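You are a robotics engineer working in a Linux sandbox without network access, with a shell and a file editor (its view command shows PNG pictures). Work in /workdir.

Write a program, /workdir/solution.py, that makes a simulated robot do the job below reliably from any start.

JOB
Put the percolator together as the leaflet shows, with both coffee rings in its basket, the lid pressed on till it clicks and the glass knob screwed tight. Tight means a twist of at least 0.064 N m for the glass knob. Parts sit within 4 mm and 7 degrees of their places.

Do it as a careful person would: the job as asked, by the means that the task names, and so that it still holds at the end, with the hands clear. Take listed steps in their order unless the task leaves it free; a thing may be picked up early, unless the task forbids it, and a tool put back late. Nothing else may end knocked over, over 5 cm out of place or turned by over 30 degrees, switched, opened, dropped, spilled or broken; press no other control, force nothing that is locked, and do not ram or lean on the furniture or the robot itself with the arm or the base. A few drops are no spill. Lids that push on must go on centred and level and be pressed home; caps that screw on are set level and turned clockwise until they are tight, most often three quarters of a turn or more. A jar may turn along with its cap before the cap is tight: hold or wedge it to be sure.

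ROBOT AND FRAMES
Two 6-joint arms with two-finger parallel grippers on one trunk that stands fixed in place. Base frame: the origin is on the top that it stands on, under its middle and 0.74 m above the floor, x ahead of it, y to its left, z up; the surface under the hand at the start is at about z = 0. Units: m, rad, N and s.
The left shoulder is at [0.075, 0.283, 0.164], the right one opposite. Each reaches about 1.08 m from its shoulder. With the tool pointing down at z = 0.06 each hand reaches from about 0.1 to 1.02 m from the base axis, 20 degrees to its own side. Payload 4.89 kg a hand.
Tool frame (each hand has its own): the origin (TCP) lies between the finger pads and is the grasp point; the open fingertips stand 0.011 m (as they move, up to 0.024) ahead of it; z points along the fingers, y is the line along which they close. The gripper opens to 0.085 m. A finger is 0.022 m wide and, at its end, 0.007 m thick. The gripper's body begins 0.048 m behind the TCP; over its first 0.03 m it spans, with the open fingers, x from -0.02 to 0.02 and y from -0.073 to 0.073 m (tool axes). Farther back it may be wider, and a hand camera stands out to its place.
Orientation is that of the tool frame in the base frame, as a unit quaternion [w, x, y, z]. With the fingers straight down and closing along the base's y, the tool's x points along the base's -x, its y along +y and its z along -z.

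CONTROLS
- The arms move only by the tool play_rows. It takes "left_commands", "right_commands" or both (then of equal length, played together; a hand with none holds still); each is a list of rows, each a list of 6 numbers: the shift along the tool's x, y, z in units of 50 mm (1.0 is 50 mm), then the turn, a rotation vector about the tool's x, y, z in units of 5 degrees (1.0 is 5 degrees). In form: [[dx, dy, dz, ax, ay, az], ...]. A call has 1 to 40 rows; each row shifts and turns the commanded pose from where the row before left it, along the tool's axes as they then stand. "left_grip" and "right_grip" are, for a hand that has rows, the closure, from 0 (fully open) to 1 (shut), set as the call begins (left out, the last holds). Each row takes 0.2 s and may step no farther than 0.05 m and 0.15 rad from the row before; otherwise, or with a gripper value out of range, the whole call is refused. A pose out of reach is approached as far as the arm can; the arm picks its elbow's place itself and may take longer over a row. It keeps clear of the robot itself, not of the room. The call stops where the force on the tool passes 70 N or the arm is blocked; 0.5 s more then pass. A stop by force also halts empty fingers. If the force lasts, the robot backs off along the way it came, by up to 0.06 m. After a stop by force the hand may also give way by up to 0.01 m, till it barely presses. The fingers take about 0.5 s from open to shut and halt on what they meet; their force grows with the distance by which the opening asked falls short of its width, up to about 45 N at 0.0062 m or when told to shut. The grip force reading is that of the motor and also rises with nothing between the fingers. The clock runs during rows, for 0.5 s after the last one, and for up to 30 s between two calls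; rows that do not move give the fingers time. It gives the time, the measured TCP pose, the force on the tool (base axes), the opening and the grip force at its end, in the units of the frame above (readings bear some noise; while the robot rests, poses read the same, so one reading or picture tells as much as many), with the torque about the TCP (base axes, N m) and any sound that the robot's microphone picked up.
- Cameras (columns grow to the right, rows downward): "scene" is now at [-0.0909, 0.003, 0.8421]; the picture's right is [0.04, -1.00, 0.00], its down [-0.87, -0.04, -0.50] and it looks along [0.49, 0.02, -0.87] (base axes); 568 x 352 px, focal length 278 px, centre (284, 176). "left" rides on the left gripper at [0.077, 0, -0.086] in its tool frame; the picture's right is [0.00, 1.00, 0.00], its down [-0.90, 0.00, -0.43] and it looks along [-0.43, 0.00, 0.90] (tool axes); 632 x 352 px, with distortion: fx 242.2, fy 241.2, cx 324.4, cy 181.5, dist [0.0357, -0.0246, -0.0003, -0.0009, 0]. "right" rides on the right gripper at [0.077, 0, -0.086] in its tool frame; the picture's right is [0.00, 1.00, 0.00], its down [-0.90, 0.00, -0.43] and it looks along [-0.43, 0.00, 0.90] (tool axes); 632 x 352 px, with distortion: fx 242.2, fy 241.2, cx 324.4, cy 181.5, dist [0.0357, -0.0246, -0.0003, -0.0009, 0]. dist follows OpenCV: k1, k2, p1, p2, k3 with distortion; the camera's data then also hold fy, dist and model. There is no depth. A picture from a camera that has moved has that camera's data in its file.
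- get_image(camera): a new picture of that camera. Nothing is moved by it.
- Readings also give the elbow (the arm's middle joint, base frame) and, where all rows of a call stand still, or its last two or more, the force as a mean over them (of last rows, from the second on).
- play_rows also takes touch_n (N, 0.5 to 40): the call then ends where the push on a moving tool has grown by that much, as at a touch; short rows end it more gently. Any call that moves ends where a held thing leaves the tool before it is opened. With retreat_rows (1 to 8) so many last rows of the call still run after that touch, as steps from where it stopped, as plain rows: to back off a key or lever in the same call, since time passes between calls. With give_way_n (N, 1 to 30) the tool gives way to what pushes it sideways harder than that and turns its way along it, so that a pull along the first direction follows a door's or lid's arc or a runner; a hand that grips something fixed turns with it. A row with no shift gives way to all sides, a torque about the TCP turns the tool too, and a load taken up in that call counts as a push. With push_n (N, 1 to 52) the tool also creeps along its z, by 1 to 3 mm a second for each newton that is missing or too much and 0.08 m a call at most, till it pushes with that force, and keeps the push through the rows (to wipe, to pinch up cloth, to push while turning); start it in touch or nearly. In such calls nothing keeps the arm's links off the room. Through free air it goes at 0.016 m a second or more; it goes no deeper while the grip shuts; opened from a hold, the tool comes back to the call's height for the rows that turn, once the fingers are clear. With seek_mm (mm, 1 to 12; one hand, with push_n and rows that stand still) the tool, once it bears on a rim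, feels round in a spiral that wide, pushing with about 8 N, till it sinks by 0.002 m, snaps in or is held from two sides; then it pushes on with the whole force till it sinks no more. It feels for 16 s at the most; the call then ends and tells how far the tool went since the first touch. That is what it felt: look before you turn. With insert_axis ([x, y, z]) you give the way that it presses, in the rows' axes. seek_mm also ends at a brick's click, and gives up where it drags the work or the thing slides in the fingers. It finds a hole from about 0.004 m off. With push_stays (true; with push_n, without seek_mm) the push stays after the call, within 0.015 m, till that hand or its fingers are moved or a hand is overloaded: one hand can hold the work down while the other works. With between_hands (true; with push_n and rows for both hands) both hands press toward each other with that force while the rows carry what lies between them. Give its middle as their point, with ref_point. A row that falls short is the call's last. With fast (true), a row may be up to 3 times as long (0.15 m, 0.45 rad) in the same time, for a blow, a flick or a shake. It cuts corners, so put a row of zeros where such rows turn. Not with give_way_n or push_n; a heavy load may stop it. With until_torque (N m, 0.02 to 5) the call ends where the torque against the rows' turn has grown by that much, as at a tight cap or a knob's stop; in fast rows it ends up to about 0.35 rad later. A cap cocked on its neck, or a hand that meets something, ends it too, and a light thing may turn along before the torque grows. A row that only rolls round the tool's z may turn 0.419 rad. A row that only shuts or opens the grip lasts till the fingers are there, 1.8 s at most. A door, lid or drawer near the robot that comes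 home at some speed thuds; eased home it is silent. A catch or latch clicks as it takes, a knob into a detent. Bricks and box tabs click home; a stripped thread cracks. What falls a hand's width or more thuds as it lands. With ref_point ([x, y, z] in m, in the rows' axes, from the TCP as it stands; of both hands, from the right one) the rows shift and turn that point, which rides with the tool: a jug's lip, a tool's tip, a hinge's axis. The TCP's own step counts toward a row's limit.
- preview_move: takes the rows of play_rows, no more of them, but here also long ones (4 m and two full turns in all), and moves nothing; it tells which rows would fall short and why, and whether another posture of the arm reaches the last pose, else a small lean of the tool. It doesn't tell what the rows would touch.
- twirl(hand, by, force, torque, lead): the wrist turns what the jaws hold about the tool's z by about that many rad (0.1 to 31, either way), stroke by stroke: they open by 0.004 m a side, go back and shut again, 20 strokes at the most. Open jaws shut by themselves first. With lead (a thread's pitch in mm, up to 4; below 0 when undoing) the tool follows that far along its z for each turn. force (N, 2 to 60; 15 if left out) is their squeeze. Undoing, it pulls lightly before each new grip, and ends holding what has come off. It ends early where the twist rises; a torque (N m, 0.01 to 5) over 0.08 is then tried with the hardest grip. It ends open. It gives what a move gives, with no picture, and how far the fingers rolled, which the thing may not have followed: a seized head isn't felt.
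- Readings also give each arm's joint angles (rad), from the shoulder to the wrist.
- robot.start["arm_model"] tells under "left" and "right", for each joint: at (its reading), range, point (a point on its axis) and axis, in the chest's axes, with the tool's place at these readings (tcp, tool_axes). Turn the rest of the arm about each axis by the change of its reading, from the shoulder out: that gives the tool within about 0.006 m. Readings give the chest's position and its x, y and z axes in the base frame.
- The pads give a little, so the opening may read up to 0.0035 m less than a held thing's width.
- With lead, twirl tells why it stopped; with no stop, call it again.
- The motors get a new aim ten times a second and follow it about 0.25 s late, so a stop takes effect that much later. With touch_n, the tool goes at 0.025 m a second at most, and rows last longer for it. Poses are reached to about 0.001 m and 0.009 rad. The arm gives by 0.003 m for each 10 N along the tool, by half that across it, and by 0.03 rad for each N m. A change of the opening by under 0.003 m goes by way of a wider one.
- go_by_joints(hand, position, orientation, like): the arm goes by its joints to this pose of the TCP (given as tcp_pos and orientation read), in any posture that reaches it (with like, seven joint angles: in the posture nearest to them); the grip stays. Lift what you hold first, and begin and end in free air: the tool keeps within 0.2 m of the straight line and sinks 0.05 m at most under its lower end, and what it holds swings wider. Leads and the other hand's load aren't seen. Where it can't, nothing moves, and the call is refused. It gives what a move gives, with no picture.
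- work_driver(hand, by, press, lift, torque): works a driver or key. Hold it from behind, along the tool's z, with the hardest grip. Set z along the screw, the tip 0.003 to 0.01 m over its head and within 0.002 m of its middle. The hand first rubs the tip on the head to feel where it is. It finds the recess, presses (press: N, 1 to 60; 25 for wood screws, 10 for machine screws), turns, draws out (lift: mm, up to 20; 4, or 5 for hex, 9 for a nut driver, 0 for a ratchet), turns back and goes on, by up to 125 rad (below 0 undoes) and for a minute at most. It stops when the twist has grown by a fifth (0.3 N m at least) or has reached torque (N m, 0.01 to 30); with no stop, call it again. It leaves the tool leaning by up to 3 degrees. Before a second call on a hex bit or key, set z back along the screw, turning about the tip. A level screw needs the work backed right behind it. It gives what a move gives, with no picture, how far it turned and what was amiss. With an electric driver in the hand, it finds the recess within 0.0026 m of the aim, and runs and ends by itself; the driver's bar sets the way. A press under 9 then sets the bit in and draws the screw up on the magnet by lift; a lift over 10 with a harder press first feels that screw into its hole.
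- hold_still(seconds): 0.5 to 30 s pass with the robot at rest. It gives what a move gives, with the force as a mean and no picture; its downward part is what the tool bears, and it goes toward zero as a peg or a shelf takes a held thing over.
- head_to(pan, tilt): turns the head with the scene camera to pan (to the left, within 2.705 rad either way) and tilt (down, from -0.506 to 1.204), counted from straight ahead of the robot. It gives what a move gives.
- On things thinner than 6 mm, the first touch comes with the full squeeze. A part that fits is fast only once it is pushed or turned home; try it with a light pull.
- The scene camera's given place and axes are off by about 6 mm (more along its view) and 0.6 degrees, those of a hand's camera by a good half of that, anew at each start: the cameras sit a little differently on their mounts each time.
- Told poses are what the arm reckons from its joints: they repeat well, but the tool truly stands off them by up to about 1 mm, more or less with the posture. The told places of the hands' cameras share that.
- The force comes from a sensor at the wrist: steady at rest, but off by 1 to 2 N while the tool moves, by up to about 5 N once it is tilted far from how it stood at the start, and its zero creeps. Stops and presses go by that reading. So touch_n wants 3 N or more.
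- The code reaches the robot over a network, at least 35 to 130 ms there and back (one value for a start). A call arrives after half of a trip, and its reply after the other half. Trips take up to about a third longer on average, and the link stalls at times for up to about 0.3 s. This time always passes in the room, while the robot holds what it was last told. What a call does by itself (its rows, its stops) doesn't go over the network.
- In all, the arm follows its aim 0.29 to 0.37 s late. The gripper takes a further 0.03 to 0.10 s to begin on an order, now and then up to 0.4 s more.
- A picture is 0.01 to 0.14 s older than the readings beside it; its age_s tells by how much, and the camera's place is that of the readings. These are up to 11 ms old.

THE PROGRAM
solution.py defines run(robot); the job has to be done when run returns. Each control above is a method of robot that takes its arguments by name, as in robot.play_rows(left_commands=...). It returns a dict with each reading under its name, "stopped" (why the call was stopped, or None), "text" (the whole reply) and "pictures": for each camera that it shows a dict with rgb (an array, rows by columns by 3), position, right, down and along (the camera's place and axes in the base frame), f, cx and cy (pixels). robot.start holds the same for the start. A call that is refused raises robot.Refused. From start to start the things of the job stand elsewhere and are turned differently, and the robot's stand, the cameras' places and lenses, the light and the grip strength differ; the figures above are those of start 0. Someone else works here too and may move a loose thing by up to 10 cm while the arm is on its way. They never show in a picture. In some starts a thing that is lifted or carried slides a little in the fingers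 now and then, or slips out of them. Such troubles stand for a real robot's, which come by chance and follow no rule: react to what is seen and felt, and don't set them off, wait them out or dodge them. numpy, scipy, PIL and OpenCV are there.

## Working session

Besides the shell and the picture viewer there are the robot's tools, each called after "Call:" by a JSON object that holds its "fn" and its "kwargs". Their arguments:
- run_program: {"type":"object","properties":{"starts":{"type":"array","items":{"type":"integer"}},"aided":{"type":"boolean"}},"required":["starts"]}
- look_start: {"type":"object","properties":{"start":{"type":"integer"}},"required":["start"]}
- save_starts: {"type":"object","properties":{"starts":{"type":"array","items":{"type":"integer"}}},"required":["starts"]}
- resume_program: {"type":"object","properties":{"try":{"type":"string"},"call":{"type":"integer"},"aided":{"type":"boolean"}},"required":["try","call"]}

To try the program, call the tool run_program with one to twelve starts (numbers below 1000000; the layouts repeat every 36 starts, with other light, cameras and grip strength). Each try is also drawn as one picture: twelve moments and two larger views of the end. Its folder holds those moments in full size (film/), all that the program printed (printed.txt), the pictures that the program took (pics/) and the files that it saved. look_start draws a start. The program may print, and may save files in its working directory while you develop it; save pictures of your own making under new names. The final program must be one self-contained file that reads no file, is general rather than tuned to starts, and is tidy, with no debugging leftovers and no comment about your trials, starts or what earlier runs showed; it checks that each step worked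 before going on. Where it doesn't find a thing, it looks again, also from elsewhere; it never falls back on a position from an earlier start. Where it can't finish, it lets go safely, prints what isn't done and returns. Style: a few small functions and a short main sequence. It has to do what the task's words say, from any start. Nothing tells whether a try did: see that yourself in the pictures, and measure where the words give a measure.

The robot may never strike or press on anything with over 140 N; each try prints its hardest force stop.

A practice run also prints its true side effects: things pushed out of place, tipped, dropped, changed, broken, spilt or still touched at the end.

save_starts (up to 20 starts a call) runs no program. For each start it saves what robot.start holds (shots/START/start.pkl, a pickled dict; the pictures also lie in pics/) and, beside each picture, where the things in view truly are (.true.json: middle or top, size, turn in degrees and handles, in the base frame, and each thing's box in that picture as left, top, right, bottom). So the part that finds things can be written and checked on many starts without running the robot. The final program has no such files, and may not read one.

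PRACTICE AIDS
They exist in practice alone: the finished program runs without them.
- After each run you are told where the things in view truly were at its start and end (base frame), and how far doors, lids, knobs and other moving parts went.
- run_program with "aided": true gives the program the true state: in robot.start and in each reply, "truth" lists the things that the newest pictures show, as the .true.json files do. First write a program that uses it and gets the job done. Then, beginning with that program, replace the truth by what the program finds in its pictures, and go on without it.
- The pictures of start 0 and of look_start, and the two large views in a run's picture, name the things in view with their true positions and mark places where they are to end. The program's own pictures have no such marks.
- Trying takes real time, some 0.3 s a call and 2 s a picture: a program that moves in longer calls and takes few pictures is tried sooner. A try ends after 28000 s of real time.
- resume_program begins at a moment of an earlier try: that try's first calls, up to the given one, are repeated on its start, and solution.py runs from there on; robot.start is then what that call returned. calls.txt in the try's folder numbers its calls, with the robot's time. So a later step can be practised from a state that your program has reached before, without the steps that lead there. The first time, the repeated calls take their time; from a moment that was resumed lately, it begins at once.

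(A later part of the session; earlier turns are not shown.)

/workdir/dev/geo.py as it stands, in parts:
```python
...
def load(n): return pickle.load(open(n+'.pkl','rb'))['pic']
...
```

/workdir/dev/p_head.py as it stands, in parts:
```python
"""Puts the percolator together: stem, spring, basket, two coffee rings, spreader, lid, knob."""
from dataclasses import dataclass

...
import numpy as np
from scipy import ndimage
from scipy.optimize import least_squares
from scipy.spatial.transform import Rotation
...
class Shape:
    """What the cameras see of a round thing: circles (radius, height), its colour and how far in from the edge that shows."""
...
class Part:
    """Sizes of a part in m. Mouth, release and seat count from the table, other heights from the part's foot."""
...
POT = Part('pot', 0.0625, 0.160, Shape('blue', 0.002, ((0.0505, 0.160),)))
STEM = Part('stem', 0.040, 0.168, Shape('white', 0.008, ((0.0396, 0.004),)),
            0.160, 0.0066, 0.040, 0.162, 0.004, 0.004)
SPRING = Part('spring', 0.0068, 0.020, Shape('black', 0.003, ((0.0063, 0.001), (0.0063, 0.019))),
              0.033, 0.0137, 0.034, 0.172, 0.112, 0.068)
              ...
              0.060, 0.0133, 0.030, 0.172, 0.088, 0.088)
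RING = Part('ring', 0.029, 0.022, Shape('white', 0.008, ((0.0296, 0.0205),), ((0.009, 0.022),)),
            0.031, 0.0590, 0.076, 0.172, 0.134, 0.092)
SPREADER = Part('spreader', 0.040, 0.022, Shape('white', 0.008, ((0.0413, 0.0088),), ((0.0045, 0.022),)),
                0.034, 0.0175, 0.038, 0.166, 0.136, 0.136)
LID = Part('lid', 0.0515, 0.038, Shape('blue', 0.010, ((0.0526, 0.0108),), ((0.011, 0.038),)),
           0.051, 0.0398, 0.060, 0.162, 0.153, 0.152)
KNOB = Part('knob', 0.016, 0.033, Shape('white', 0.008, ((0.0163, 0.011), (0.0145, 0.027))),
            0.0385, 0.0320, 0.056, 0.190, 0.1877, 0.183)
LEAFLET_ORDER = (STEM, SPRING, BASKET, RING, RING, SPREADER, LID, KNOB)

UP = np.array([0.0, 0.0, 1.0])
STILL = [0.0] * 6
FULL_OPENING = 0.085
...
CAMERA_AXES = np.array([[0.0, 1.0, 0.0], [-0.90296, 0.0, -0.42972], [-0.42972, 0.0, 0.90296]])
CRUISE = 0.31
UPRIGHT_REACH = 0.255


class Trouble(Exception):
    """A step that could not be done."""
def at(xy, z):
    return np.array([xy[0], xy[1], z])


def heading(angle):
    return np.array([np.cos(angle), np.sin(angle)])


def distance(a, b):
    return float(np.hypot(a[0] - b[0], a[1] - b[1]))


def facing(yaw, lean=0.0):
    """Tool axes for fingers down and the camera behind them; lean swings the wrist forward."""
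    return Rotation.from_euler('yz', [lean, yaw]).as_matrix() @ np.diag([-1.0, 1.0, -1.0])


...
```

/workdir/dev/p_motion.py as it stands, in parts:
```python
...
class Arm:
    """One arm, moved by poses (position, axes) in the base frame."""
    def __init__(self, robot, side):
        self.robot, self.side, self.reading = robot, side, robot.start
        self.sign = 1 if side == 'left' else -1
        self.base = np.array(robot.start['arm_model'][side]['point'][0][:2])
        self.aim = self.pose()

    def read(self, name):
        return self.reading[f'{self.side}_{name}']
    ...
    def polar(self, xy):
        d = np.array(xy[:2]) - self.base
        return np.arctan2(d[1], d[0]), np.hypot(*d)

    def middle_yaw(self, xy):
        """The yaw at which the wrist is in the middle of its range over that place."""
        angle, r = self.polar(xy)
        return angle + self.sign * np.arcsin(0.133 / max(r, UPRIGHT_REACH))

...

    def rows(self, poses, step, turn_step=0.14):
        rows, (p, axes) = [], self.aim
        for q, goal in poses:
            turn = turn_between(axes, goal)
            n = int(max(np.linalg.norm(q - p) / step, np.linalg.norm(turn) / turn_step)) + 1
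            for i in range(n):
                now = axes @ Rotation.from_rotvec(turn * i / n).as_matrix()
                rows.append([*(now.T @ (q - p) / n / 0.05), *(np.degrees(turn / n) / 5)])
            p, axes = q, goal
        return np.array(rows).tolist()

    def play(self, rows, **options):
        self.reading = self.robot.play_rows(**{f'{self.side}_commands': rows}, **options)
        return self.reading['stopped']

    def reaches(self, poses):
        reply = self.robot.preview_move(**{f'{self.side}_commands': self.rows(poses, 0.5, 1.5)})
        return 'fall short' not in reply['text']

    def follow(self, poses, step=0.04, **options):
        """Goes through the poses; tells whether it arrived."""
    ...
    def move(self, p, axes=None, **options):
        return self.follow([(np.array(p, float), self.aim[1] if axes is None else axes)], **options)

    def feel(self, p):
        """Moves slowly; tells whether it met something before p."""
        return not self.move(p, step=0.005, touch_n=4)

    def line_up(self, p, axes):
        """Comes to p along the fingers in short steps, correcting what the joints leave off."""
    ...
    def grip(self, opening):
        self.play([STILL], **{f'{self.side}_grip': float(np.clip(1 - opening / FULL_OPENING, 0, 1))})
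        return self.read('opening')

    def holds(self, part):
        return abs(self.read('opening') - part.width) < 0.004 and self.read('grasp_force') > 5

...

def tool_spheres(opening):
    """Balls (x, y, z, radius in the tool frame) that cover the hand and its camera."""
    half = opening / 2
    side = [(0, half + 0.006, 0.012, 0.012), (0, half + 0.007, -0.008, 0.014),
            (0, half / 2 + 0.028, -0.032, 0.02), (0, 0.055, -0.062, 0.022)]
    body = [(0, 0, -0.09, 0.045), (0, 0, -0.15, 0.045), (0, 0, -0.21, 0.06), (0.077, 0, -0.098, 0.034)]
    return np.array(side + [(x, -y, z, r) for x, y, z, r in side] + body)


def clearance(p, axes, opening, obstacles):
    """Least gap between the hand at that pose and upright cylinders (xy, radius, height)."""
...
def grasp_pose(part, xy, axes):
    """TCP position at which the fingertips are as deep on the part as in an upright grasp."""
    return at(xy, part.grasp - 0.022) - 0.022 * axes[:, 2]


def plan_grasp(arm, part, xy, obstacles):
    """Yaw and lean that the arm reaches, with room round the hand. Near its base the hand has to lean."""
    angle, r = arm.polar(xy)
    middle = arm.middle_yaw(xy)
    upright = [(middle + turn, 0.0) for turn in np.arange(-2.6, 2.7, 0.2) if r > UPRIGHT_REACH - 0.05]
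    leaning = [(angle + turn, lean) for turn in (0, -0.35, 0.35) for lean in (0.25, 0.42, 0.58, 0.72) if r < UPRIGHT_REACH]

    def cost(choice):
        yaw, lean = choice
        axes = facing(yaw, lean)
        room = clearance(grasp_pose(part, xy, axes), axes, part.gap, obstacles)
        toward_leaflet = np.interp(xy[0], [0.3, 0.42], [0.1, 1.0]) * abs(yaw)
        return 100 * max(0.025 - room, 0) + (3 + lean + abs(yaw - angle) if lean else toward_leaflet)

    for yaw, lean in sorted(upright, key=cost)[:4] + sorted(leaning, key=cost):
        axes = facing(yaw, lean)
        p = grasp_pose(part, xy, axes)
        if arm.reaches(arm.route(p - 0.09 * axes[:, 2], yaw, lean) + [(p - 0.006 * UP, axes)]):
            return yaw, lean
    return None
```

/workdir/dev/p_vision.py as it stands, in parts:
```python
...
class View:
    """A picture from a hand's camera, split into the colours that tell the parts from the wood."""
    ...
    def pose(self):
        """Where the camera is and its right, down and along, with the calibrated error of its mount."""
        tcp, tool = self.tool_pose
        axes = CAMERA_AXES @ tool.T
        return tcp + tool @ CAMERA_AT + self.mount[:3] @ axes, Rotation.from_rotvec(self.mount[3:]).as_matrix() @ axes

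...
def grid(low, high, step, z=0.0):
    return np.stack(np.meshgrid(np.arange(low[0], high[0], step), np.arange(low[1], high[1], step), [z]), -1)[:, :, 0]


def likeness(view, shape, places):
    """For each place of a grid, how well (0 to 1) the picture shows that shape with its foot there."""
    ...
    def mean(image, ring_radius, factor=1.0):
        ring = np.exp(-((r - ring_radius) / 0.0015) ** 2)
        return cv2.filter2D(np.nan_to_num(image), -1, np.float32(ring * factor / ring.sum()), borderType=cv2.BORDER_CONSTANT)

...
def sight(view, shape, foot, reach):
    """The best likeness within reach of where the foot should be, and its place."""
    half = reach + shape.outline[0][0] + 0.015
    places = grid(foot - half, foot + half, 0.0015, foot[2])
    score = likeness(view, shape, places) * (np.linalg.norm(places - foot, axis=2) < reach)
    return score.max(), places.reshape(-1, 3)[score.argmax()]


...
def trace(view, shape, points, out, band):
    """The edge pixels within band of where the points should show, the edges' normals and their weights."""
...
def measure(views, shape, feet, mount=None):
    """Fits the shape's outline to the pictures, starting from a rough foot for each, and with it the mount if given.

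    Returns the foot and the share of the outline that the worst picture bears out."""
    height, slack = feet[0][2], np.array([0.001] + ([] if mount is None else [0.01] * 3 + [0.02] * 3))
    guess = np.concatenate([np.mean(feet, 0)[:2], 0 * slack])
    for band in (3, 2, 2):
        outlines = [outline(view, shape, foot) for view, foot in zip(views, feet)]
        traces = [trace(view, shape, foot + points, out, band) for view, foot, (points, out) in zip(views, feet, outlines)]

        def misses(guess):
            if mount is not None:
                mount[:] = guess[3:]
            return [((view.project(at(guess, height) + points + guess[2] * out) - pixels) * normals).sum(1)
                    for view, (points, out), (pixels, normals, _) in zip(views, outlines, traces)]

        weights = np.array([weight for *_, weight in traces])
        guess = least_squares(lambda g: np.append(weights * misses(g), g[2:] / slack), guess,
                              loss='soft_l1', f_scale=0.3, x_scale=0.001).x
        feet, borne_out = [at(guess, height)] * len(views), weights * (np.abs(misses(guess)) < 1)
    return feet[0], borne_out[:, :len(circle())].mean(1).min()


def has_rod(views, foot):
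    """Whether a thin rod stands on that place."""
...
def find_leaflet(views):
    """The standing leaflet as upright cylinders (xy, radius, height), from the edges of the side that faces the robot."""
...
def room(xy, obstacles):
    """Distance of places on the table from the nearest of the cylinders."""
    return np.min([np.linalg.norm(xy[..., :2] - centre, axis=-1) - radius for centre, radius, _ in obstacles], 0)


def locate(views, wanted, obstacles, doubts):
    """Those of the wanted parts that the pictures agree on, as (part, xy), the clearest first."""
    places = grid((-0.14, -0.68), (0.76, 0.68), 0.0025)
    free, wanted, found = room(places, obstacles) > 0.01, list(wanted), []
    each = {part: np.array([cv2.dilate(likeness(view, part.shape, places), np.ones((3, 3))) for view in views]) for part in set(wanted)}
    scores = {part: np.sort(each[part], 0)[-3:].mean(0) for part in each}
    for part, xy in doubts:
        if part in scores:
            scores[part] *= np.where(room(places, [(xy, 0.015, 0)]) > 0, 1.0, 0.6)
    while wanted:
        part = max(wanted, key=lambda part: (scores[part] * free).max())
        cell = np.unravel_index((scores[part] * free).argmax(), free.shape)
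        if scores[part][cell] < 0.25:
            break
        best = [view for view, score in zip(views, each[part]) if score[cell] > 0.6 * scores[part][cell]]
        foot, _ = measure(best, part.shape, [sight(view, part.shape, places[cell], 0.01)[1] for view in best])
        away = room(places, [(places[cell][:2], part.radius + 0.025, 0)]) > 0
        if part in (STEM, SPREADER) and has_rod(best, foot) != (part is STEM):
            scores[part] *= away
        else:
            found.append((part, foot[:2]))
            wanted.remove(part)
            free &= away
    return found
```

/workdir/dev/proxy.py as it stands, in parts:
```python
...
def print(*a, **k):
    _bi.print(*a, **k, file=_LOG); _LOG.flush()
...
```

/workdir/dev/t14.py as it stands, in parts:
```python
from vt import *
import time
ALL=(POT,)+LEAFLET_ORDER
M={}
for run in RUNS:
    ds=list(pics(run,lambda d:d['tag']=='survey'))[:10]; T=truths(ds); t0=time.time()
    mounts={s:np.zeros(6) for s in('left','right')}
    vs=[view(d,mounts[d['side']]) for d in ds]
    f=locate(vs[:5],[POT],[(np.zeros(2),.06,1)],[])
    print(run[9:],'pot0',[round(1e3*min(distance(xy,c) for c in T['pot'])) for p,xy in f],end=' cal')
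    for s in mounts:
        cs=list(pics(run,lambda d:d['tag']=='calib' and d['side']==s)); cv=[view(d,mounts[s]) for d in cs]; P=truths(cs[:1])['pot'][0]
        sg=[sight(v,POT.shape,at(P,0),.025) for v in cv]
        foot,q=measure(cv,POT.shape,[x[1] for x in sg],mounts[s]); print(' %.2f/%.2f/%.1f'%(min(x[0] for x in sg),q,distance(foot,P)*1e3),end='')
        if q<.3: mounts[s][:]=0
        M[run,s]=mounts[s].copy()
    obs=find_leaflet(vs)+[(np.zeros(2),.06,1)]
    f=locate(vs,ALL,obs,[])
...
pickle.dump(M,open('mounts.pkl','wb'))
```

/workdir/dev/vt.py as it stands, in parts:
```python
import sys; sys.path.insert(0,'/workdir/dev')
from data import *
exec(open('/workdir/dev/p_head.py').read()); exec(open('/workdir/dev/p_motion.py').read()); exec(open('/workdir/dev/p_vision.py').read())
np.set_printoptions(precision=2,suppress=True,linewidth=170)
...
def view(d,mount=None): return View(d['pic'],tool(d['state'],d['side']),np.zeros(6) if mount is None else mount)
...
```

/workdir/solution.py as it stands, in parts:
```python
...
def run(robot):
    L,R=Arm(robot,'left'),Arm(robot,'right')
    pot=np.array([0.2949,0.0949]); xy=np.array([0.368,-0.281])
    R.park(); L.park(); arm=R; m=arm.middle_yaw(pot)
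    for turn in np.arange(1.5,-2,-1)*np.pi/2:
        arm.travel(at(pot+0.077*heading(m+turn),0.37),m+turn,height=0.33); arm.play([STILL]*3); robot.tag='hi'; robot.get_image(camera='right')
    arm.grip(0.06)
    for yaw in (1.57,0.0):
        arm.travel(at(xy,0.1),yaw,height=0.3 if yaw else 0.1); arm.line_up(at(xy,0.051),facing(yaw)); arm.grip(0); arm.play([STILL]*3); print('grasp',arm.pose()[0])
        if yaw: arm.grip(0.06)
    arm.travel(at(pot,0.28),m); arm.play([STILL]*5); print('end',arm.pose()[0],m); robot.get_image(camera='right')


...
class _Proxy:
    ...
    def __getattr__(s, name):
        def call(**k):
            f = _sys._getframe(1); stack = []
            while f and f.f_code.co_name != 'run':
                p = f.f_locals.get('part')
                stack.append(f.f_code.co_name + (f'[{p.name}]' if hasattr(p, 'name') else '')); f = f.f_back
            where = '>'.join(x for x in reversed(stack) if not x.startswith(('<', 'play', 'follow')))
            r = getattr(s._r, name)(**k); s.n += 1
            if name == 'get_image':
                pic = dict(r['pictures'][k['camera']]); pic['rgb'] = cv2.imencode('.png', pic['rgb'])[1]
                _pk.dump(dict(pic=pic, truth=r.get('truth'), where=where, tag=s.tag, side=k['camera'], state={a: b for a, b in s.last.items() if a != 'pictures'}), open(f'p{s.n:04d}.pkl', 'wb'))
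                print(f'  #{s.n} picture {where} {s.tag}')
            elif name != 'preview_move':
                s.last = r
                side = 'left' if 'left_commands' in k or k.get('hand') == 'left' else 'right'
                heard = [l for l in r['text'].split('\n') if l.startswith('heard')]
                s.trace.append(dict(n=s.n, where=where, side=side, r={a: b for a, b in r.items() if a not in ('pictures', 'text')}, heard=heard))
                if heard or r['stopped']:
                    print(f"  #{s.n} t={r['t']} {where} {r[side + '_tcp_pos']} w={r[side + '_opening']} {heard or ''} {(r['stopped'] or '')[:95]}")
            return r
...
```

```bash
cd /workdir/dev
python - <<'E'
import pickle
tr=pickle.load(open('/workdir/runs/017_start7/trace.pkl','rb'))
for e in tr:
    if e['heard'] or (e['r']['stopped'] and 'twist' in e['r']['stopped']+'' or 'torque' in (e['r']['stopped'] or '')): print(e['heard'],e['r']['stopped'],[k for k in e['r'] if not k.startswith(('left','right'))], e['r'].get('heard'))
print(set((e['r']['stopped'] or '')[:70] for r in ('017_start7','017_start9','017_start4','017_start5','017_start6') for e in pickle.load(open(f'/workdir/runs/{r}/trace.pkl','rb'))))
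E
ls /workdir/runs/017_start7 | grep -v '^p0'
```

```text
{'', 'stopped in row 30 (right hand): the torque grew by the amount asked; t', 'stopped in row 7 (right hand): the force on the tool changed by as muc', 'stopped in row 36 (left hand): the force on the tool changed by as muc', 'stopped in row 21 (left hand): the force on the tool changed by as muc', 'stopped in row 35 (left hand): the force on the tool changed by as muc', 'stopped in row 5 (right hand): the force on the tool changed by as muc', 'stopped in row 6 (right hand): the force on the tool changed by as muc', 'stopped in row 31 (right hand): the torque grew by the amount asked; t', 'stopped in row 22 (left hand): the force on the tool changed by as muc', 'stopped in row 7 (left hand): the force on the tool changed by as much', 'stopped in row 11 (right hand): the force on the tool changed by as mu'}
calls.txt
film
film.png
log.txt
pics
printed.txt
solution.py
trace.pkl
```

```bash
cd /workdir && grep -h -A0 "heard\|torque grew\|left the tool" runs/017_start7/log.txt runs/017_start*/log.txt | cut -c1-200 | sort | uniq | sed -n '1,6p'; grep -h "left the tool" runs/*/log.txt | cut -c1-220; grep -h "stroke" runs/017_start{7,9,4}/log.txt; python - <<'E'
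import pickle
for r in ('017_start7','017_start9'):
  tr=pickle.load(open(f'/workdir/runs/{r}/trace.pkl','rb'))
  for e in tr:
    if e['r']['stopped'] and 'torque' in e['r']['stopped']: print(e['r']['stopped'], [k for k in e['r'] if not k.startswith(('left','right'))]); print([t for t in e['r']['truth'] if 'knob' in t['name']])
E
tail -5 runs/017_start7/printed.txt
```

```text
  #243 t=324.9 take[lid]>travel [0.1385, -0.1781, 0.2373] w=0.0  stopped in row 7 (right hand): the held thing left the tool; the commanded pose is now the meas
  #273 t=375.6 put[lid] [0.305, -0.0524, 0.2033] w=0.038 ['heard: snap'] 
  #273 t=391.1 put[lid] [0.2683, -0.0122, 0.1967] w=0.04 ['heard: snap'] 
  #276 t=396.0 put[lid] [0.2418, -0.0468, 0.2028] w=0.04 ['heard: snap'] 
  #277 t=382.8 put[lid] [0.3073, -0.0472, 0.2025] w=0.0396 ['heard: snap'] 
  #279 t=390.1 put[lid] [0.2871, -0.0446, 0.1969] w=0.0391 ['heard: snap'] 
  #243 t=324.9 take[lid]>travel [0.1385, -0.1781, 0.2373] w=0.0  stopped in row 7 (right hand): the held thing left the tool; the commanded pose is now the meas
stroke 5.37 [0.2002, 0.0837, 0.2233] [-0.11, 0.26, 0.01]
stroke 4.0 [0.2011, 0.0838, 0.2215] [-0.09, 0.01, -0.13]
stroke 5.36 [0.3076, -0.0479, 0.2236] [0.06, 0.41, 0.01]
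stroke 3.93 [0.3102, -0.0485, 0.2216] [-0.06, 0.02, -0.1]
stopped in row 31 (right hand): the torque grew by the amount asked; the commanded pose is now the measured one ['stopped', 't', 'chest position', 'chest axes', 'head pan, tilt', 'stopped in row 31 (right hand)', 'truth']
[{'name': 'glass knob', 'centre': [0.201, 0.084, 0.199], 'size': [0.032, 0.032, 0.032], 'yaw': -137.0, 'tilt': 0, 'foot_top_z': [0.183, 0.216]}]
```

```bash
cd /workdir/dev && python - <<'E'
s=open('p_head.py').read()
s=s.replace("from dataclasses import dataclass","from dataclasses import dataclass, replace").replace("from scipy import ndimage\n","")
s=s.replace("RING = Part('ring',","RING = Part('first ring',")
s=s.replace("SPREADER = Part(","SECOND_RING = replace(RING, name='second ring', seat=0.114)\nSPREADER = Part(")
s=s.replace("BASKET, RING, RING, SPREADER, LID, KNOB)\n","BASKET, RING, SECOND_RING, SPREADER, LID, KNOB)\nSTEM_COLLAR = Shape('white', 0.003, ((0.008, 0.064),))\n")
s=s.replace("CRUISE = 0.31\nUPRIGHT_REACH = 0.255\n","""TRUNK = (np.zeros(2), 0.06, 1.0)
CRUISE = 0.285           # what hangs lowest passes over the leaflet at this height
UPRIGHT_REACH = 0.255    # nearer to its base an arm reaches the table only with the hand leaning
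HANDLE_REACH = 0.11      # of the pot's handle, from the pot's axis
SLIDE = 0.013            # allowance for a part that slides along the fingers
LOOK_PAST = 0.06         # the TCP stands this far past a thing's axis to put the camera over it
""")
open('p_head.py','w').write(s)

s=open('p_motion.py').read()
s=s.replace("""        self.aim = self.pose()

    def read""","""        self.aim, self.load, self.mount = self.pose(), None, np.zeros(6)

    def read""")
s=s.replace("""    def rows(self, poses""","""    def lean(self):
        return np.arccos(min(1.0, -self.aim[1][2, 2]))

    def look(self):
        return View(self.robot.get_image(camera=self.side)['pictures'][self.side], self.pose(), self.mount)

    def rows(self, poses""")
a=s.index("    def holds(self"); b=s.index("def tool_spheres")
s=s[:a]+'''    def holds(self):
        return self.load is not None and abs(self.read('opening') - self.load.width) < 0.004 and self.read('grasp_force') > 5

    def cruise(self):
        return CRUISE + (self.load.grasp if self.load else 0.03)

    def route(self, p, yaw, lean=0.0, height=None):
        """Up, round the arm's own base and clear of the trunk, then down to p."""
        (start, axes), height = self.aim, height or self.cruise()
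        first = np.array([*self.polar(start), max(start[2], height), self.yaw(), self.lean()])
        last = np.array([*self.polar(p), max(p[2], height), yaw, lean])
        first[1], last[1] = max(first[1], UPRIGHT_REACH), max(last[1], UPRIGHT_REACH)
        poses = [(at(self.base + first[1] * heading(first[0]), first[2]), axes)]
        for t in np.linspace(0, 1, 7)[1:]:
            angle, r, z, *turn = first + t * (last - first)
            xy = self.base + r * heading(angle)
            xy *= max(1.0, min(0.16, np.hypot(*p[:2])) / np.hypot(*xy))
            poses.append((at(xy, z), facing(*turn)))
        return poses + [(np.array(p, float), facing(yaw, lean))]

    def travel(self, p, yaw, lean=0.0, height=None):
        *way, last = self.route(p, yaw, lean, height)
        return self.follow(way) and self.follow([last], step=0.025)

    def park(self):
        spot = at(self.base + 0.42 * heading(self.sign * -0.15), self.cruise() + 0.045)
        if np.linalg.norm(self.aim[0] - spot) > 0.01:
            self.follow(self.route(spot, self.middle_yaw(spot)))


'''+s[b:]
a=s.index("def plan_grasp")
s=s[:a]+'''def hand_room(part, xy, axes, obstacles):
    """Least gap round the hand on its last stretch to the part."""
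    return min(clearance(grasp_pose(part, xy, axes) - back * axes[:, 2], axes, part.gap, obstacles) for back in (0, 0.06, 0.12))


def plan_grasp(arm, part, xy, obstacles, pot, tried):
    """Yaw and lean that the arm reaches, with room round the hand. Near its base the hand has to lean."""
    angle, r = arm.polar(xy)
    middle = arm.middle_yaw(xy)
    upright = [(middle + turn, 0.0) for turn in np.arange(-2.6, 2.7, 0.2) if r > UPRIGHT_REACH - 0.05]
    leaning = [(angle + turn, lean) for turn in (0, -0.35, 0.35) for lean in (0.25, 0.42, 0.58, 0.72) if r < UPRIGHT_REACH]
    gaps = {choice: hand_room(part, xy, facing(*choice), obstacles) for choice in upright + leaning}

    def cost(choice):
        yaw, lean = choice
        from_handle = hand_room(part, xy, facing(yaw, lean), [(pot, HANDLE_REACH, POT.height)])
        awkward = lean + abs(yaw - angle) if lean else 0.2 * abs(yaw - middle)
        return 100 * max(0.025 - gaps[choice], 0) + 40 * max(0.01 - from_handle, 0) + awkward + sum(abs(yaw - t) < 0.7 for t in tried)

    for choices, count in ((upright, 5), (leaning, 12)):
        for yaw, lean in sorted((choice for choice in choices if gaps[choice] > 0), key=cost)[:count]:
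            axes = facing(yaw, lean)
            p = grasp_pose(part, xy, axes)
            if arm.reaches(arm.route(p - 0.18 * axes[:, 2], yaw, lean) + [(p - 0.006 * UP, axes)]):
                return yaw, lean
    return None
'''
open('p_motion.py','w').write(s)

s=open('p_vision.py').read()
a=s.index("def locate(")
s=s[:a]+'''def locate(views, wanted, obstacles, doubts):
    """Where the wanted parts stand, as far as the pictures agree; the clearest claims its place first."""
    places = grid((-0.14, -0.68), (0.76, 0.68), 0.0025)
    free, found = room(places, obstacles) > 0.01, {}
    each = {shape: np.array([cv2.dilate(likeness(view, shape, places), np.ones((3, 3))) for view in views])
            for shape in {part.shape for part in wanted}}
    scores = {shape: np.sort(each[shape], 0)[-3:].mean(0) for shape in each}
    for shape, xy in doubts:
        if shape in scores:
            scores[shape][room(places, [(xy, 0.015, 0)]) < 0] *= 0.6
    while len(found) < len(wanted):
        part = max((part for part in wanted if part not in found), key=lambda part: (scores[part.shape] * free).max())
        score = scores[part.shape] * free
        cell = np.unravel_index(score.argmax(), score.shape)
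        if score[cell] < 0.25:
            break
        best = [view for view, its in zip(views, each[part.shape]) if its[cell] > 0.6 * score[cell]]
        foot, _ = measure(best, part.shape, [sight(view, part.shape, places[cell], 0.01)[1] for view in best])
        away = room(places, [(places[cell][:2], part.radius + 0.025, 0)]) > 0
        if part in (STEM, SPREADER) and has_rod(best, foot) != (part is STEM):
            scores[part.shape] *= away
        else:
            found[part], free = foot[:2], free & away
    return found


def pinpoint(view, shape, foot, reach=0.025):
    """The exact xy of the shape if one picture shows it within reach of that foot, else None."""
    score, foot = sight(view, shape, foot, reach)
    return measure([view], shape, [foot])[0][:2] if score > 0.2 else None
'''
open('p_vision.py','w').write(s)
E
cat > p_task.py <<'E'


# ---------------------------------------------------------------- the job

SURVEY = ((0.1, 0.40, -1.6), (-0.45, 0.42, -1.6), (-1.0, 0.33, -1.2), (-0.75, 0.55, 0.0), (-0.2, 0.42, 2.6))
SEARCH = 0.0015 * np.array([(0, 0), (1, 0), (-1, 0), (0, 1), (0, -1), (2, 0), (-2, 0)])


class Bench:
    """The two arms and what they know of the things on the table."""

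    def __init__(self, robot):
        self.arms = [Arm(robot, side) for side in ('right', 'left')]
        self.on_table = [POT, *LEAFLET_ORDER]
        self.views, self.leaflet, self.found, self.doubts = [], [], {}, []

    def make_way(self, arm):
        for other in self.arms:
            if other is not arm:
                other.park()

    def obstacles(self, but=None):
        return self.leaflet + [(xy, part.radius, part.height) for part, xy in self.found.items() if part is not but]

    def read_views(self):
        self.leaflet = find_leaflet(self.views)
        self.found = locate(self.views, self.on_table, self.leaflet + [TRUNK], self.doubts)

    def survey(self, *needed):
        """Looks over the table with both hands, and again from other places until the needed things are found."""
        self.views = []
        for shift in (0.0, 0.25, -0.25):
            for arm in self.arms:
                self.make_way(arm)
                for angle, r, turn in SURVEY:
                    xy = arm.base + (r + 0.15 * shift) * heading(arm.sign * (angle + shift))
                    arm.follow(arm.route(at(xy, arm.cruise()), arm.sign * (angle + turn - 2 * shift)))
                    self.views.append(arm.look())
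            self.read_views()
            if all(part in self.found for part in needed):
                return
        raise Trouble('cannot find the ' + ' and the '.join(part.name for part in needed if part not in self.found))


def calibration_poses(bench, arm, xy):
    """Those of the poses round a thing, high and low and from four sides, that the arm can take."""
    poses = [(at(xy + past * heading(yaw), z), yaw) for yaw in arm.middle_yaw(xy) + np.radians([-135, -45, 45, 135])
             for past, z in ((0.0, 0.33), (LOOK_PAST, 0.255))]
    return [(p, yaw) for p, yaw in poses if clearance(p, facing(yaw), FULL_OPENING, bench.leaflet) > 0.01
            and arm.reaches(arm.route(p, yaw))]


def calibrate(bench, arm):
    """Finds how the hand's camera sits on its mount, from pictures of one round thing taken from all sides."""
    for _ in range(3):
        bench.make_way(arm)
        for part in (POT, LID, RING, SECOND_RING, SPREADER):
            poses = calibration_poses(bench, arm, bench.found[part]) if part in bench.found else []
            if len(poses) >= 5:
                break
        views = [arm.look() for p, yaw in poses if arm.follow(arm.route(p, yaw))]
        if len(views) >= 4:
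            feet = [sight(view, part.shape, at(bench.found[part], 0), 0.035)[1] for view in views]
            if measure(views, part.shape, feet, arm.mount)[1] > 0.2:
                return
        arm.mount[:] = 0
        bench.survey(POT)
    raise Trouble(f'cannot calibrate the {arm.side} camera')


def work_yaw(bench, arm, part):
    """A yaw at which the arm can bring the part over the pot and down into it, or None."""
    pot = bench.found[POT]
    for turn in (2.7, 2.2, 1.7, 1.2, 0.6, 0.0) if part is KNOB else arm.sign * np.array([0, 0.5, -0.5, 1.0, -1.0, 1.6, -1.6]):
        yaw = arm.middle_yaw(pot) + turn
        over, axes = at(pot + LOOK_PAST * heading(yaw), part.grasp + 0.22), facing(yaw)
        down = [(at(pot, part.grasp + z), axes) for z in (0.2, part.release - SLIDE)]
        if min(clearance(p, axes, part.gap, bench.leaflet) for p in (over, down[-1][0])) > 0.005 \
                and arm.reaches(arm.route(over, yaw, height=part.grasp + CRUISE) + down):
            return yaw
    return None


def approach(bench, arm, part, yaw, lean):
    """Comes down on the part in stages and looks at each; tells whether the part stayed where it was expected."""
    axes = facing(yaw, lean)
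    for back, slack in ((0.18, 0.015), (0.09, 0.006), (0.04, 0.004)):
        xy = bench.found[part]
        p = grasp_pose(part, xy, axes) - back * axes[:, 2]
        arrived = arm.travel(p, yaw, lean) if back > 0.1 else not arm.feel(p)
        seen = pinpoint(arm.look(), part.shape, at(xy, 0))
        if seen is None:
            bench.doubts.append((part.shape, bench.found.pop(part)))
            return False
        if back > 0.05 or distance(seen, xy) > slack:
            bench.found[part] = seen
        if not arrived or distance(seen, xy) > slack:
            return False
    return True


def take(bench, part, tried):
    """Picks the part up; gives the arm and how far the part sits off the TCP along the tool's x, or None."""
    if part not in bench.found or POT not in bench.found:
        bench.survey(POT, part)
    xy = bench.found[part]
    for arm in sorted(bench.arms, key=lambda arm: distance(arm.base, xy)):
        bench.make_way(arm)
        plan = plan_grasp(arm, part, xy, bench.obstacles(but=part), bench.found[POT], tried)
        if plan:
            break
    else:
        bench.doubts.append((part.shape, bench.found.pop(part)))
        return None
    tried.append(plan[0])
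    arm.grip(part.gap)
    if not approach(bench, arm, part, *plan):
        return None
    xy, axes = bench.found[part], facing(*plan)
    p = grasp_pose(part, xy, axes)
    arm.line_up(p - 0.025 * axes[:, 2], axes)
    if arm.feel(p) and np.linalg.norm(arm.pose()[0] - p) > 0.004:
        return None
    arm.grip(0)
    arm.load, offset = part, (at(xy, p[2]) - arm.pose()[0]) @ axes[:, 0]
    if not arm.holds():
        arm.load = None
        arm.grip(part.gap)
        return None
    bench.on_table.remove(part)
    del bench.found[part]
    arm.move(p + 0.03 * UP, step=0.015)
    return arm, offset


def let_go(arm):
    arm.grip(min(arm.load.width + 0.012, 0.064))
    arm.load, (p, axes) = None, arm.aim
    arm.move(p - 0.05 * axes[:, 2], step=0.02)


def set_down(bench, arm):
    """Stands the held part on a free spot from which an upright hand can take it to the pot."""
    part, (angle, _), yaw, lean = arm.load, arm.polar(arm.aim[0]), arm.yaw(), arm.lean()
    worker = arm if POT not in bench.found or work_yaw(bench, arm, part) is not None else next(a for a in bench.arms if a is not arm)
    obstacles = bench.obstacles() + [(bench.found.get(POT, TRUNK[0]), HANDLE_REACH, POT.height)]
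    spots = grid((0.12, -0.5), (0.48, 0.5), 0.02).reshape(-1, 3)[:, :2]
    cost = 10 * np.maximum(0.05 + part.radius - room(spots, obstacles + [(TRUNK[0], 0.13, 1.0)]), 0)
    cost += np.linalg.norm(spots - arm.aim[0][:2], axis=1)
    for user in (arm, worker):
        cost += 20 * np.maximum(abs(np.linalg.norm(spots - user.base, axis=1) - 0.48) - 0.19, 0)
    for xy in spots[cost.argsort()[:30]]:
        new_yaw = yaw + arm.polar(xy)[0] - angle if lean > 0.1 else arm.middle_yaw(xy)
        axes = facing(new_yaw, lean)
        p = grasp_pose(part, xy, axes)
        if arm.holds() and hand_room(part, xy, axes, obstacles) > 0.005 and arm.reaches(arm.route(p - SLIDE * UP, new_yaw, lean)):
            if arm.travel(p + 0.025 * UP, new_yaw, lean) and arm.feel(p - SLIDE * UP) and arm.holds():
                bench.found[part] = xy
                break
    if part not in bench.found and arm.holds():
        raise Trouble(f'no free spot for the {part.name}')
    bench.on_table.append(part)
    let_go(arm)


def hover(bench, arm):
    """Carries the held part to the pot and measures the pot from there; gives the yaw, or None."""
    part = arm.load
    shape, foot = (LID.shape, LID.seat) if part is KNOB else (POT.shape, 0.0)
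    for _ in range(4):
        pot, yaw = bench.found[POT], work_yaw(bench, arm, part)
        if yaw is None or not arm.travel(at(pot + LOOK_PAST * heading(yaw), part.grasp + 0.22), yaw) or not arm.holds():
            return None
        seen = pinpoint(arm.look(), shape, at(pot, foot))
        if seen is None:
            bench.survey(POT)
            bench.make_way(arm)
        else:
            bench.found[POT] = seen
            if distance(seen, pot) < 0.008:
                return yaw
    return None


def press_lid(arm):
    for push in (22, 32):
        arm.play([STILL] * 10, push_n=push)
        heard = [line for line in arm.reading['text'].splitlines() if line.startswith('heard')]
        arm.aim = (arm.pose()[0], arm.aim[1])
        if any('snap' in line or 'click' in line for line in heard):
            return True
    return False


def insert(bench, arm, yaw, offset):
    """Lowers the held part into its place, trying close by where it catches; tells whether it got there."""
    part, pot, axes = arm.load, bench.found[POT], facing(yaw)
    falls = part.release > part.seat + SLIDE
    for shift in SEARCH:
        xy = pot + axes[:2, :2] @ (shift - (offset, 0))
        arm.line_up(at(xy, part.grasp + part.mouth + SLIDE), axes)
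        if falls and pinpoint(arm.look(), POT.shape, at(pot, 0), 0.006) is None:
            return False
        touched = arm.feel(at(xy, part.grasp + part.release - (0 if falls else SLIDE)))
        if not arm.holds() or not (touched or falls):
            return False
        if arm.pose()[0][2] < part.grasp + part.release + SLIDE and (part is not LID or press_lid(arm)):
            return True
    return False


def screw_knob(arm):
    """Turns the knob clockwise in strokes, pushing down, until the twist rises; tells whether it is tight."""
    turned, yaw, (p, axes) = 0.0, arm.yaw(), arm.aim
    sweep = next((sweep for sweep in np.arange(5.3, 0.9, -0.7)
                  if arm.reaches([(p, facing(yaw - sweep * t / 4)) for t in range(1, 5)])), 0.9)
    while turned < 14 and arm.holds():
        arm.play([STILL] * 3, push_n=12)
        before = arm.read('joint angles')[6]
        stop = arm.play([[0, 0, 0, 0, 0, np.degrees(sweep / 38) / 5]] * 38 + [STILL] * 2, push_n=12, until_torque=0.1)
        stroke = abs(arm.read('joint angles')[6] - before)
        turned, arm.aim = turned + max(stroke, 0.5), arm.pose()
        if stop and 'torque' in stop and turned > 8:
            return True
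        p = at(arm.aim[0], KNOB.grasp + np.interp(turned, [0, 9.4], [KNOB.release, KNOB.seat]))
        arm.grip(KNOB.width + 0.012)
        arm.travel(p + 0.012 * UP, yaw, height=p[2] + 0.012)
        arm.line_up(p, axes)
        arm.grip(0)
    return False


def sits_right(bench, arm, part, yaw):
    """Looks into the pot. The spring hides in the dark; the height at which the basket lands on it bears it out."""
    pot, shape = bench.found[POT], STEM_COLLAR if part is STEM else part.shape
    for past in (LOOK_PAST, 0.03):
        arm.follow(arm.route(at(pot + past * heading(yaw), 0.27), yaw, height=0.27))
        if part is SPRING or pinpoint(arm.look(), shape, at(pot, part.seat), 0.006) is not None:
            return True
    return False


def fit_part(bench, part):
    """Takes the part and puts it in its place; where that goes wrong, stands it on the table and begins again."""
    tried = []
    for _ in range(10):
        taken = take(bench, part, tried)
        if taken is None:
            continue
        arm, offset = taken
        yaw = hover(bench, arm) if arm.lean() < 0.1 else None
        if yaw is not None and insert(bench, arm, yaw, offset) and (part is not KNOB or screw_knob(arm)):
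            let_go(arm)
            if not sits_right(bench, arm, part, yaw):
                raise Trouble(f'the {part.name} does not sit right')
            return
        set_down(bench, arm)
    raise Trouble(f'cannot get the {part.name} into its place')


def clear_hands(bench):
    for arm in bench.arms:
        try:
            if arm.load:
                set_down(bench, arm)
            arm.park()
        except (Trouble, arm.robot.Refused) as trouble:
            print(f'The {arm.side} hand is not clear: {trouble}')


def run(robot):
    bench, to_do = Bench(robot), list(LEAFLET_ORDER)
    try:
        bench.survey(POT)
        for arm in bench.arms:
            calibrate(bench, arm)
        bench.read_views()
        while to_do:
            fit_part(bench, to_do[0])
            to_do.pop(0)
        print('The percolator is put together.')
    except (Trouble, robot.Refused) as trouble:
        print(f'Stopped: {trouble}. Not in place: ' + ', '.join(part.name for part in to_do))
    clear_hands(bench)
E
cat > proxy.py <<'E'


# ---------------------------------------------------------------- DEV ONLY
import pickle as _pk, sys as _sys, builtins as _bi, traceback as _tb
_run = run
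_LOG = open('log.txt', 'w')
_SHORT = lambda n: n.split()[-1].replace('plate', 'spreader')
_P = [None]
def _log(*a, **k):
    _bi.print(*a, **k, file=_LOG); _LOG.flush()
def print(*a, **k):
    _log(*a, **k); _bi.print(*a, **k)
def _true(name, near):
    c = []
    for t in _P[0].truth:
        if _SHORT(t['name']) == name:
            xy = np.array(t['centre'][:2])
            if name == 'pot': xy = xy - 0.0147 * heading(np.radians(t['yaw']))
            c.append((distance(xy, near), xy, t))
    return min(c, key=lambda e: e[0])[1:] if c else (None, None)
def _fmt(x):
    if isinstance(x, np.ndarray): return str(np.round(x, 4).tolist())
    if isinstance(x, (float, np.floating)): return '%.4g' % x
    if isinstance(x, Part): return x.name
    if isinstance(x, Arm): return x.side
    if isinstance(x, dict): return '{' + ', '.join(_fmt(k) + ':' + _fmt(v) for k, v in x.items()) + '}'
    if isinstance(x, (tuple, list)): return '(' + ', '.join(_fmt(v) for v in x) + ')'
    return str(x)
def _wrap(name):
    f = globals()[name]
    def g(*a, **k):
        r = f(*a, **k)
        arms = [x for x in a if isinstance(x, Arm)]
        extra = ''
        if name in ('insert', 'screw_knob', 'press_lid'): extra = f" tcp {arms[0].read('tcp_pos')} torque {arms[0].read('wrist_torque')}"
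        if name == 'calibrate': extra = f" mount {_fmt(arms[0].mount * 1000)}"
        _log(f'#{_P[0].n} {name}', *[_fmt(x) for x in a if isinstance(x, (Part, Arm))], '->', _fmt(r) + extra)
        return r
    globals()[name] = g
for _n in ('locate', 'plan_grasp', 'take', 'hover', 'insert', 'press_lid', 'screw_knob', 'sits_right', 'set_down', 'calibrate'): _wrap(_n)
_pinpoint, _measure = pinpoint, measure
def pinpoint(view, shape, foot, reach=0.025):
    r = _pinpoint(view, shape, foot, reach); s, f = sight(view, shape, foot, reach)
    name = next((_SHORT(p.name) for p in (POT,) + LEAFLET_ORDER if p.shape is shape), 'stem')
    xy, t = _true(name, foot)
    err = '' if xy is None else f"err {_fmt(np.round(view.tool_pose[1][:2, :2].T @ ((f[:2] if r is None else r) - xy) * 1000, 1))} z {t['foot_top_z'][0]} tilt {t['tilt']}"
    _log(f"   #{_P[0].n} see {_sys._getframe(1).f_code.co_name} {name} h {view.tool_pose[0][2]:.3f} s {s:.2f} q {_measure([view], shape, [f])[1]:.2f} {'NONE' if r is None else 'shift %.1f' % (1000 * distance(r, foot))} {err}")
    return r
def measure(views, shape, feet, mount=None):
    r = _measure(views, shape, feet, mount)
    if mount is not None: _log('   calib views', len(views), 'q %.2f' % r[1], 'foot', _fmt(r[0]), 'true', _fmt(_true('pot', r[0])[0]))
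    return r
class _Proxy:
    def __init__(s, r):
        s._r, s.start, s.Refused, s.n, s.last, s.trace, s.truth = r, r.start, r.Refused, 0, r.start, [], []
    def __getattr__(s, name):
        def call(**k):
            f = _sys._getframe(1); stack = []
            while f and f.f_code.co_name != 'run':
                p = f.f_locals.get('part')
                stack.append(f.f_code.co_name + (f'[{p.name}]' if hasattr(p, 'name') and f.f_code.co_name == 'fit_part' else '')); f = f.f_back
            where = '>'.join(x for x in reversed(stack) if not x.startswith(('<', 'play', 'follow')) and x != 'g')
            r = getattr(s._r, name)(**k); s.n += 1
            if name == 'get_image':
                s.truth = r.get('truth') or []
                pic = dict(r['pictures'][k['camera']]); pic['rgb'] = cv2.imencode('.png', pic['rgb'])[1]
                _pk.dump(dict(pic=pic, truth=r.get('truth'), where=where, tag=where, side=k['camera'], mount=_sys._getframe(1).f_locals['self'].mount.copy(),
                              state={a: b for a, b in s.last.items() if a != 'pictures'}), open(f'p{s.n:04d}.pkl', 'wb'))
            elif name != 'preview_move':
                s.last = r
                side = 'left' if 'left_commands' in k or k.get('hand') == 'left' else 'right'
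                heard = [l for l in r['text'].split('\n') if l.startswith('heard')]
                s.trace.append(dict(n=s.n, where=where, side=side, r={a: b for a, b in r.items() if a not in ('pictures', 'text')}, heard=heard))
                if heard or r['stopped']:
                    _log(f"   #{s.n} t={r['t']} {where} {r[side + '_tcp_pos']} w={r[side + '_opening']} {heard or ''} {(r['stopped'] or '').split('): ')[-1][:45]}")
            return r
        return call
def run(robot):
    p = _P[0] = _Proxy(robot)
    try:
        _run(p)
    except Exception:
        _log(_tb.format_exc()); raise
    finally:
        _pk.dump(p.trace, open('trace.pkl', 'wb'))
E
cat > build.sh <<'E'
cd /workdir/dev
cat p_head.py p_motion.py p_vision.py p_task.py > ../solution.py
if [ "$1" = dev ]; then cat proxy.py >> ../solution.py; fi
python -m pyflakes ../solution.py 2>/dev/null; python -m py_compile ../solution.py; wc -l ../solution.py
E
sh build.sh dev; df -h /workdir | tail -1
```

```text
821 ../solution.py
/dev/vda        252G  2.6G   79G   4% /
```

Call:
{"fn": "run_program", "kwargs": {"starts": [13,14,15,17], "aided": true}}

```text
start 13: the program ran to its end; ended at 575 s after 335 calls; force stops 0; side effects: none; picture: runs/021_start13/film.png
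truly, at the start (base frame, m): percolator pot middle [0.174, -0.058, 0.08], turned -86.0 degrees; pump stem middle [0.151, 0.178, 0.084], turned 77.0 degrees; basket spring middle [0.501, 0.266, 0.01], turned -177.0 degrees; coffee basket middle [0.251, 0.387, 0.027], turned 127.0 degrees; coffee filter ring middle [0.416, 0.068, 0.011], turned -64.0 degrees; coffee filter ring middle [0.358, 0.277, 0.011], turned -151.0 degrees; percolator lid middle [0.357, -0.158, 0.019], turned -92.0 degrees; glass knob middle [0.434, -0.331, 0.016], turned -167.0 degrees; percolator leaflet middle [0.651, -0.032, 0.133], turned -94.0 degrees
truly, at the end (base frame, m): percolator pot middle [0.174, -0.058, 0.08], turned -86.0 degrees; pump stem middle [0.173, -0.043, 0.088], turned 54.0 degrees; coffee basket middle [0.172, -0.043, 0.115], turned 13.0 degrees; coffee filter ring middle [0.172, -0.043, 0.125], turned 156.0 degrees; spreader plate middle [0.172, -0.044, 0.147], turned -143.0 degrees; percolator lid middle [0.357, -0.158, 0.019], turned -92.0 degrees; glass knob middle [0.434, -0.331, 0.016], turned -167.0 degrees
Stopped: the spreader does not sit right. Not in place: spreader, lid, knob

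start 14: the program ran to its end; ended at 683 s after 407 calls; force stops 0; side effects: none; picture: runs/021_start14/film.png
truly, at the start (base frame, m): percolator pot middle [0.217, 0.042, 0.08], turned 59.0 degrees; pump stem middle [0.191, 0.254, 0.084], turned 91.0 degrees; coffee basket middle [0.338, 0.263, 0.027], turned 26.0 degrees; coffee filter ring middle [0.408, 0.018, 0.011], turned 95.0 degrees; coffee filter ring middle [0.243, 0.443, 0.011], turned -149.0 degrees; spreader plate middle [0.398, -0.323, 0.011], turned 63.0 degrees; percolator lid middle [0.322, -0.168, 0.019], turned -108.0 degrees; glass knob middle [0.176, -0.166, 0.016], turned 62.0 degrees; percolator leaflet middle [0.624, 0.068, 0.133], turned -99.0 degrees
truly, at the end (base frame, m): percolator pot middle [0.216, 0.042, 0.08], turned 59.0 degrees; pump stem middle [0.208, 0.029, 0.088], turned 60.0 degrees; coffee basket middle [0.208, 0.029, 0.115], turned -19.0 degrees; coffee filter ring middle [0.208, 0.03, 0.125], turned 96.0 degrees; spreader plate middle [0.208, 0.029, 0.147], turned 125.0 degrees; percolator lid middle [0.209, 0.029, 0.171], turned -77.0 degrees; glass knob middle [0.209, 0.029, 0.199], turned 61.0 degrees; percolator leaflet middle [0.624, 0.068, 0.133], turned -99.0 degrees
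The percolator is put together.

start 15: the program ran to its end; ended at 655 s after 375 calls; force stops 0; side effects: none; picture: runs/021_start15/film.png
truly, at the start (base frame, m): percolator pot middle [0.257, -0.02, 0.08], turned 161.0 degrees; pump stem middle [0.062, 0.161, 0.084], turned -51.0 degrees; coffee basket middle [0.271, 0.289, 0.027], turned -70.0 degrees; coffee filter ring middle [0.363, 0.117, 0.011], turned 1.0 degrees; coffee filter ring middle [0.366, 0.412, 0.011], turned 75.0 degrees; spreader plate middle [0.138, -0.281, 0.011], turned 51.0 degrees; percolator lid middle [0.36, -0.243, 0.019], turned 101.0 degrees; glass knob middle [0.416, -0.363, 0.016], turned -170.0 degrees; percolator leaflet middle [0.568, 0.103, 0.133], turned -92.0 degrees
truly, at the end (base frame, m): percolator pot middle [0.259, -0.021, 0.08], turned 161.0 degrees; pump stem middle [0.272, -0.026, 0.088], turned -40.0 degrees; coffee basket middle [0.272, -0.025, 0.115], turned -163.0 degrees; coffee filter ring middle [0.272, -0.025, 0.125], turned 0.0 degrees; spreader plate middle [0.272, -0.025, 0.147], turned 69.0 degrees; percolator lid middle [0.273, -0.025, 0.171], turned 137.0 degrees; glass knob middle [0.273, -0.025, 0.199], turned -134.0 degrees; percolator leaflet middle [0.568, 0.103, 0.133], turned -92.0 degrees
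The percolator is put together.

start 17: the program ran to its end; ended at 190 s after 104 calls; force stops 0; side effects: none; picture: runs/021_start17/film.png
truly, at the start (base frame, m): percolator pot middle [0.354, 0.043, 0.08], turned -92.0 degrees; pump stem middle [0.155, 0.023, 0.084], turned -95.0 degrees; coffee basket middle [0.301, 0.232, 0.027], turned -131.0 degrees; coffee filter ring middle [0.5, 0.463, 0.011], turned -160.0 degrees; coffee filter ring middle [0.186, 0.36, 0.011], turned -80.0 degrees; spreader plate middle [0.209, -0.107, 0.011], turned 162.0 degrees; percolator lid middle [0.348, -0.152, 0.019], turned 99.0 degrees; glass knob middle [0.429, -0.324, 0.016], turned -8.0 degrees; percolator leaflet middle [0.538, 0.169, 0.133], turned -89.0 degrees
truly, at the end (base frame, m): percolator pot middle [0.354, 0.043, 0.08], turned -92.0 degrees; pump stem middle [0.353, 0.059, 0.088], turned -79.0 degrees; basket spring middle [0.252, 0.05, 0.01], turned -113.0 degrees; coffee basket middle [0.301, 0.232, 0.027], turned -131.0 degrees; coffee filter ring middle [0.5, 0.463, 0.011], turned -160.0 degrees; spreader plate middle [0.209, -0.107, 0.011], turned 162.0 degrees; percolator lid middle [0.348, -0.152, 0.019], turned 99.0 degrees; glass knob middle [0.429, -0.324, 0.016], turned -8.0 degrees; percolator leaflet middle [0.538, 0.169, 0.133], turned -89.0 degrees
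Stopped: the stem does not sit right. Not in place: stem, spring, basket, first ring, second ring, spreader, lid, knob
```

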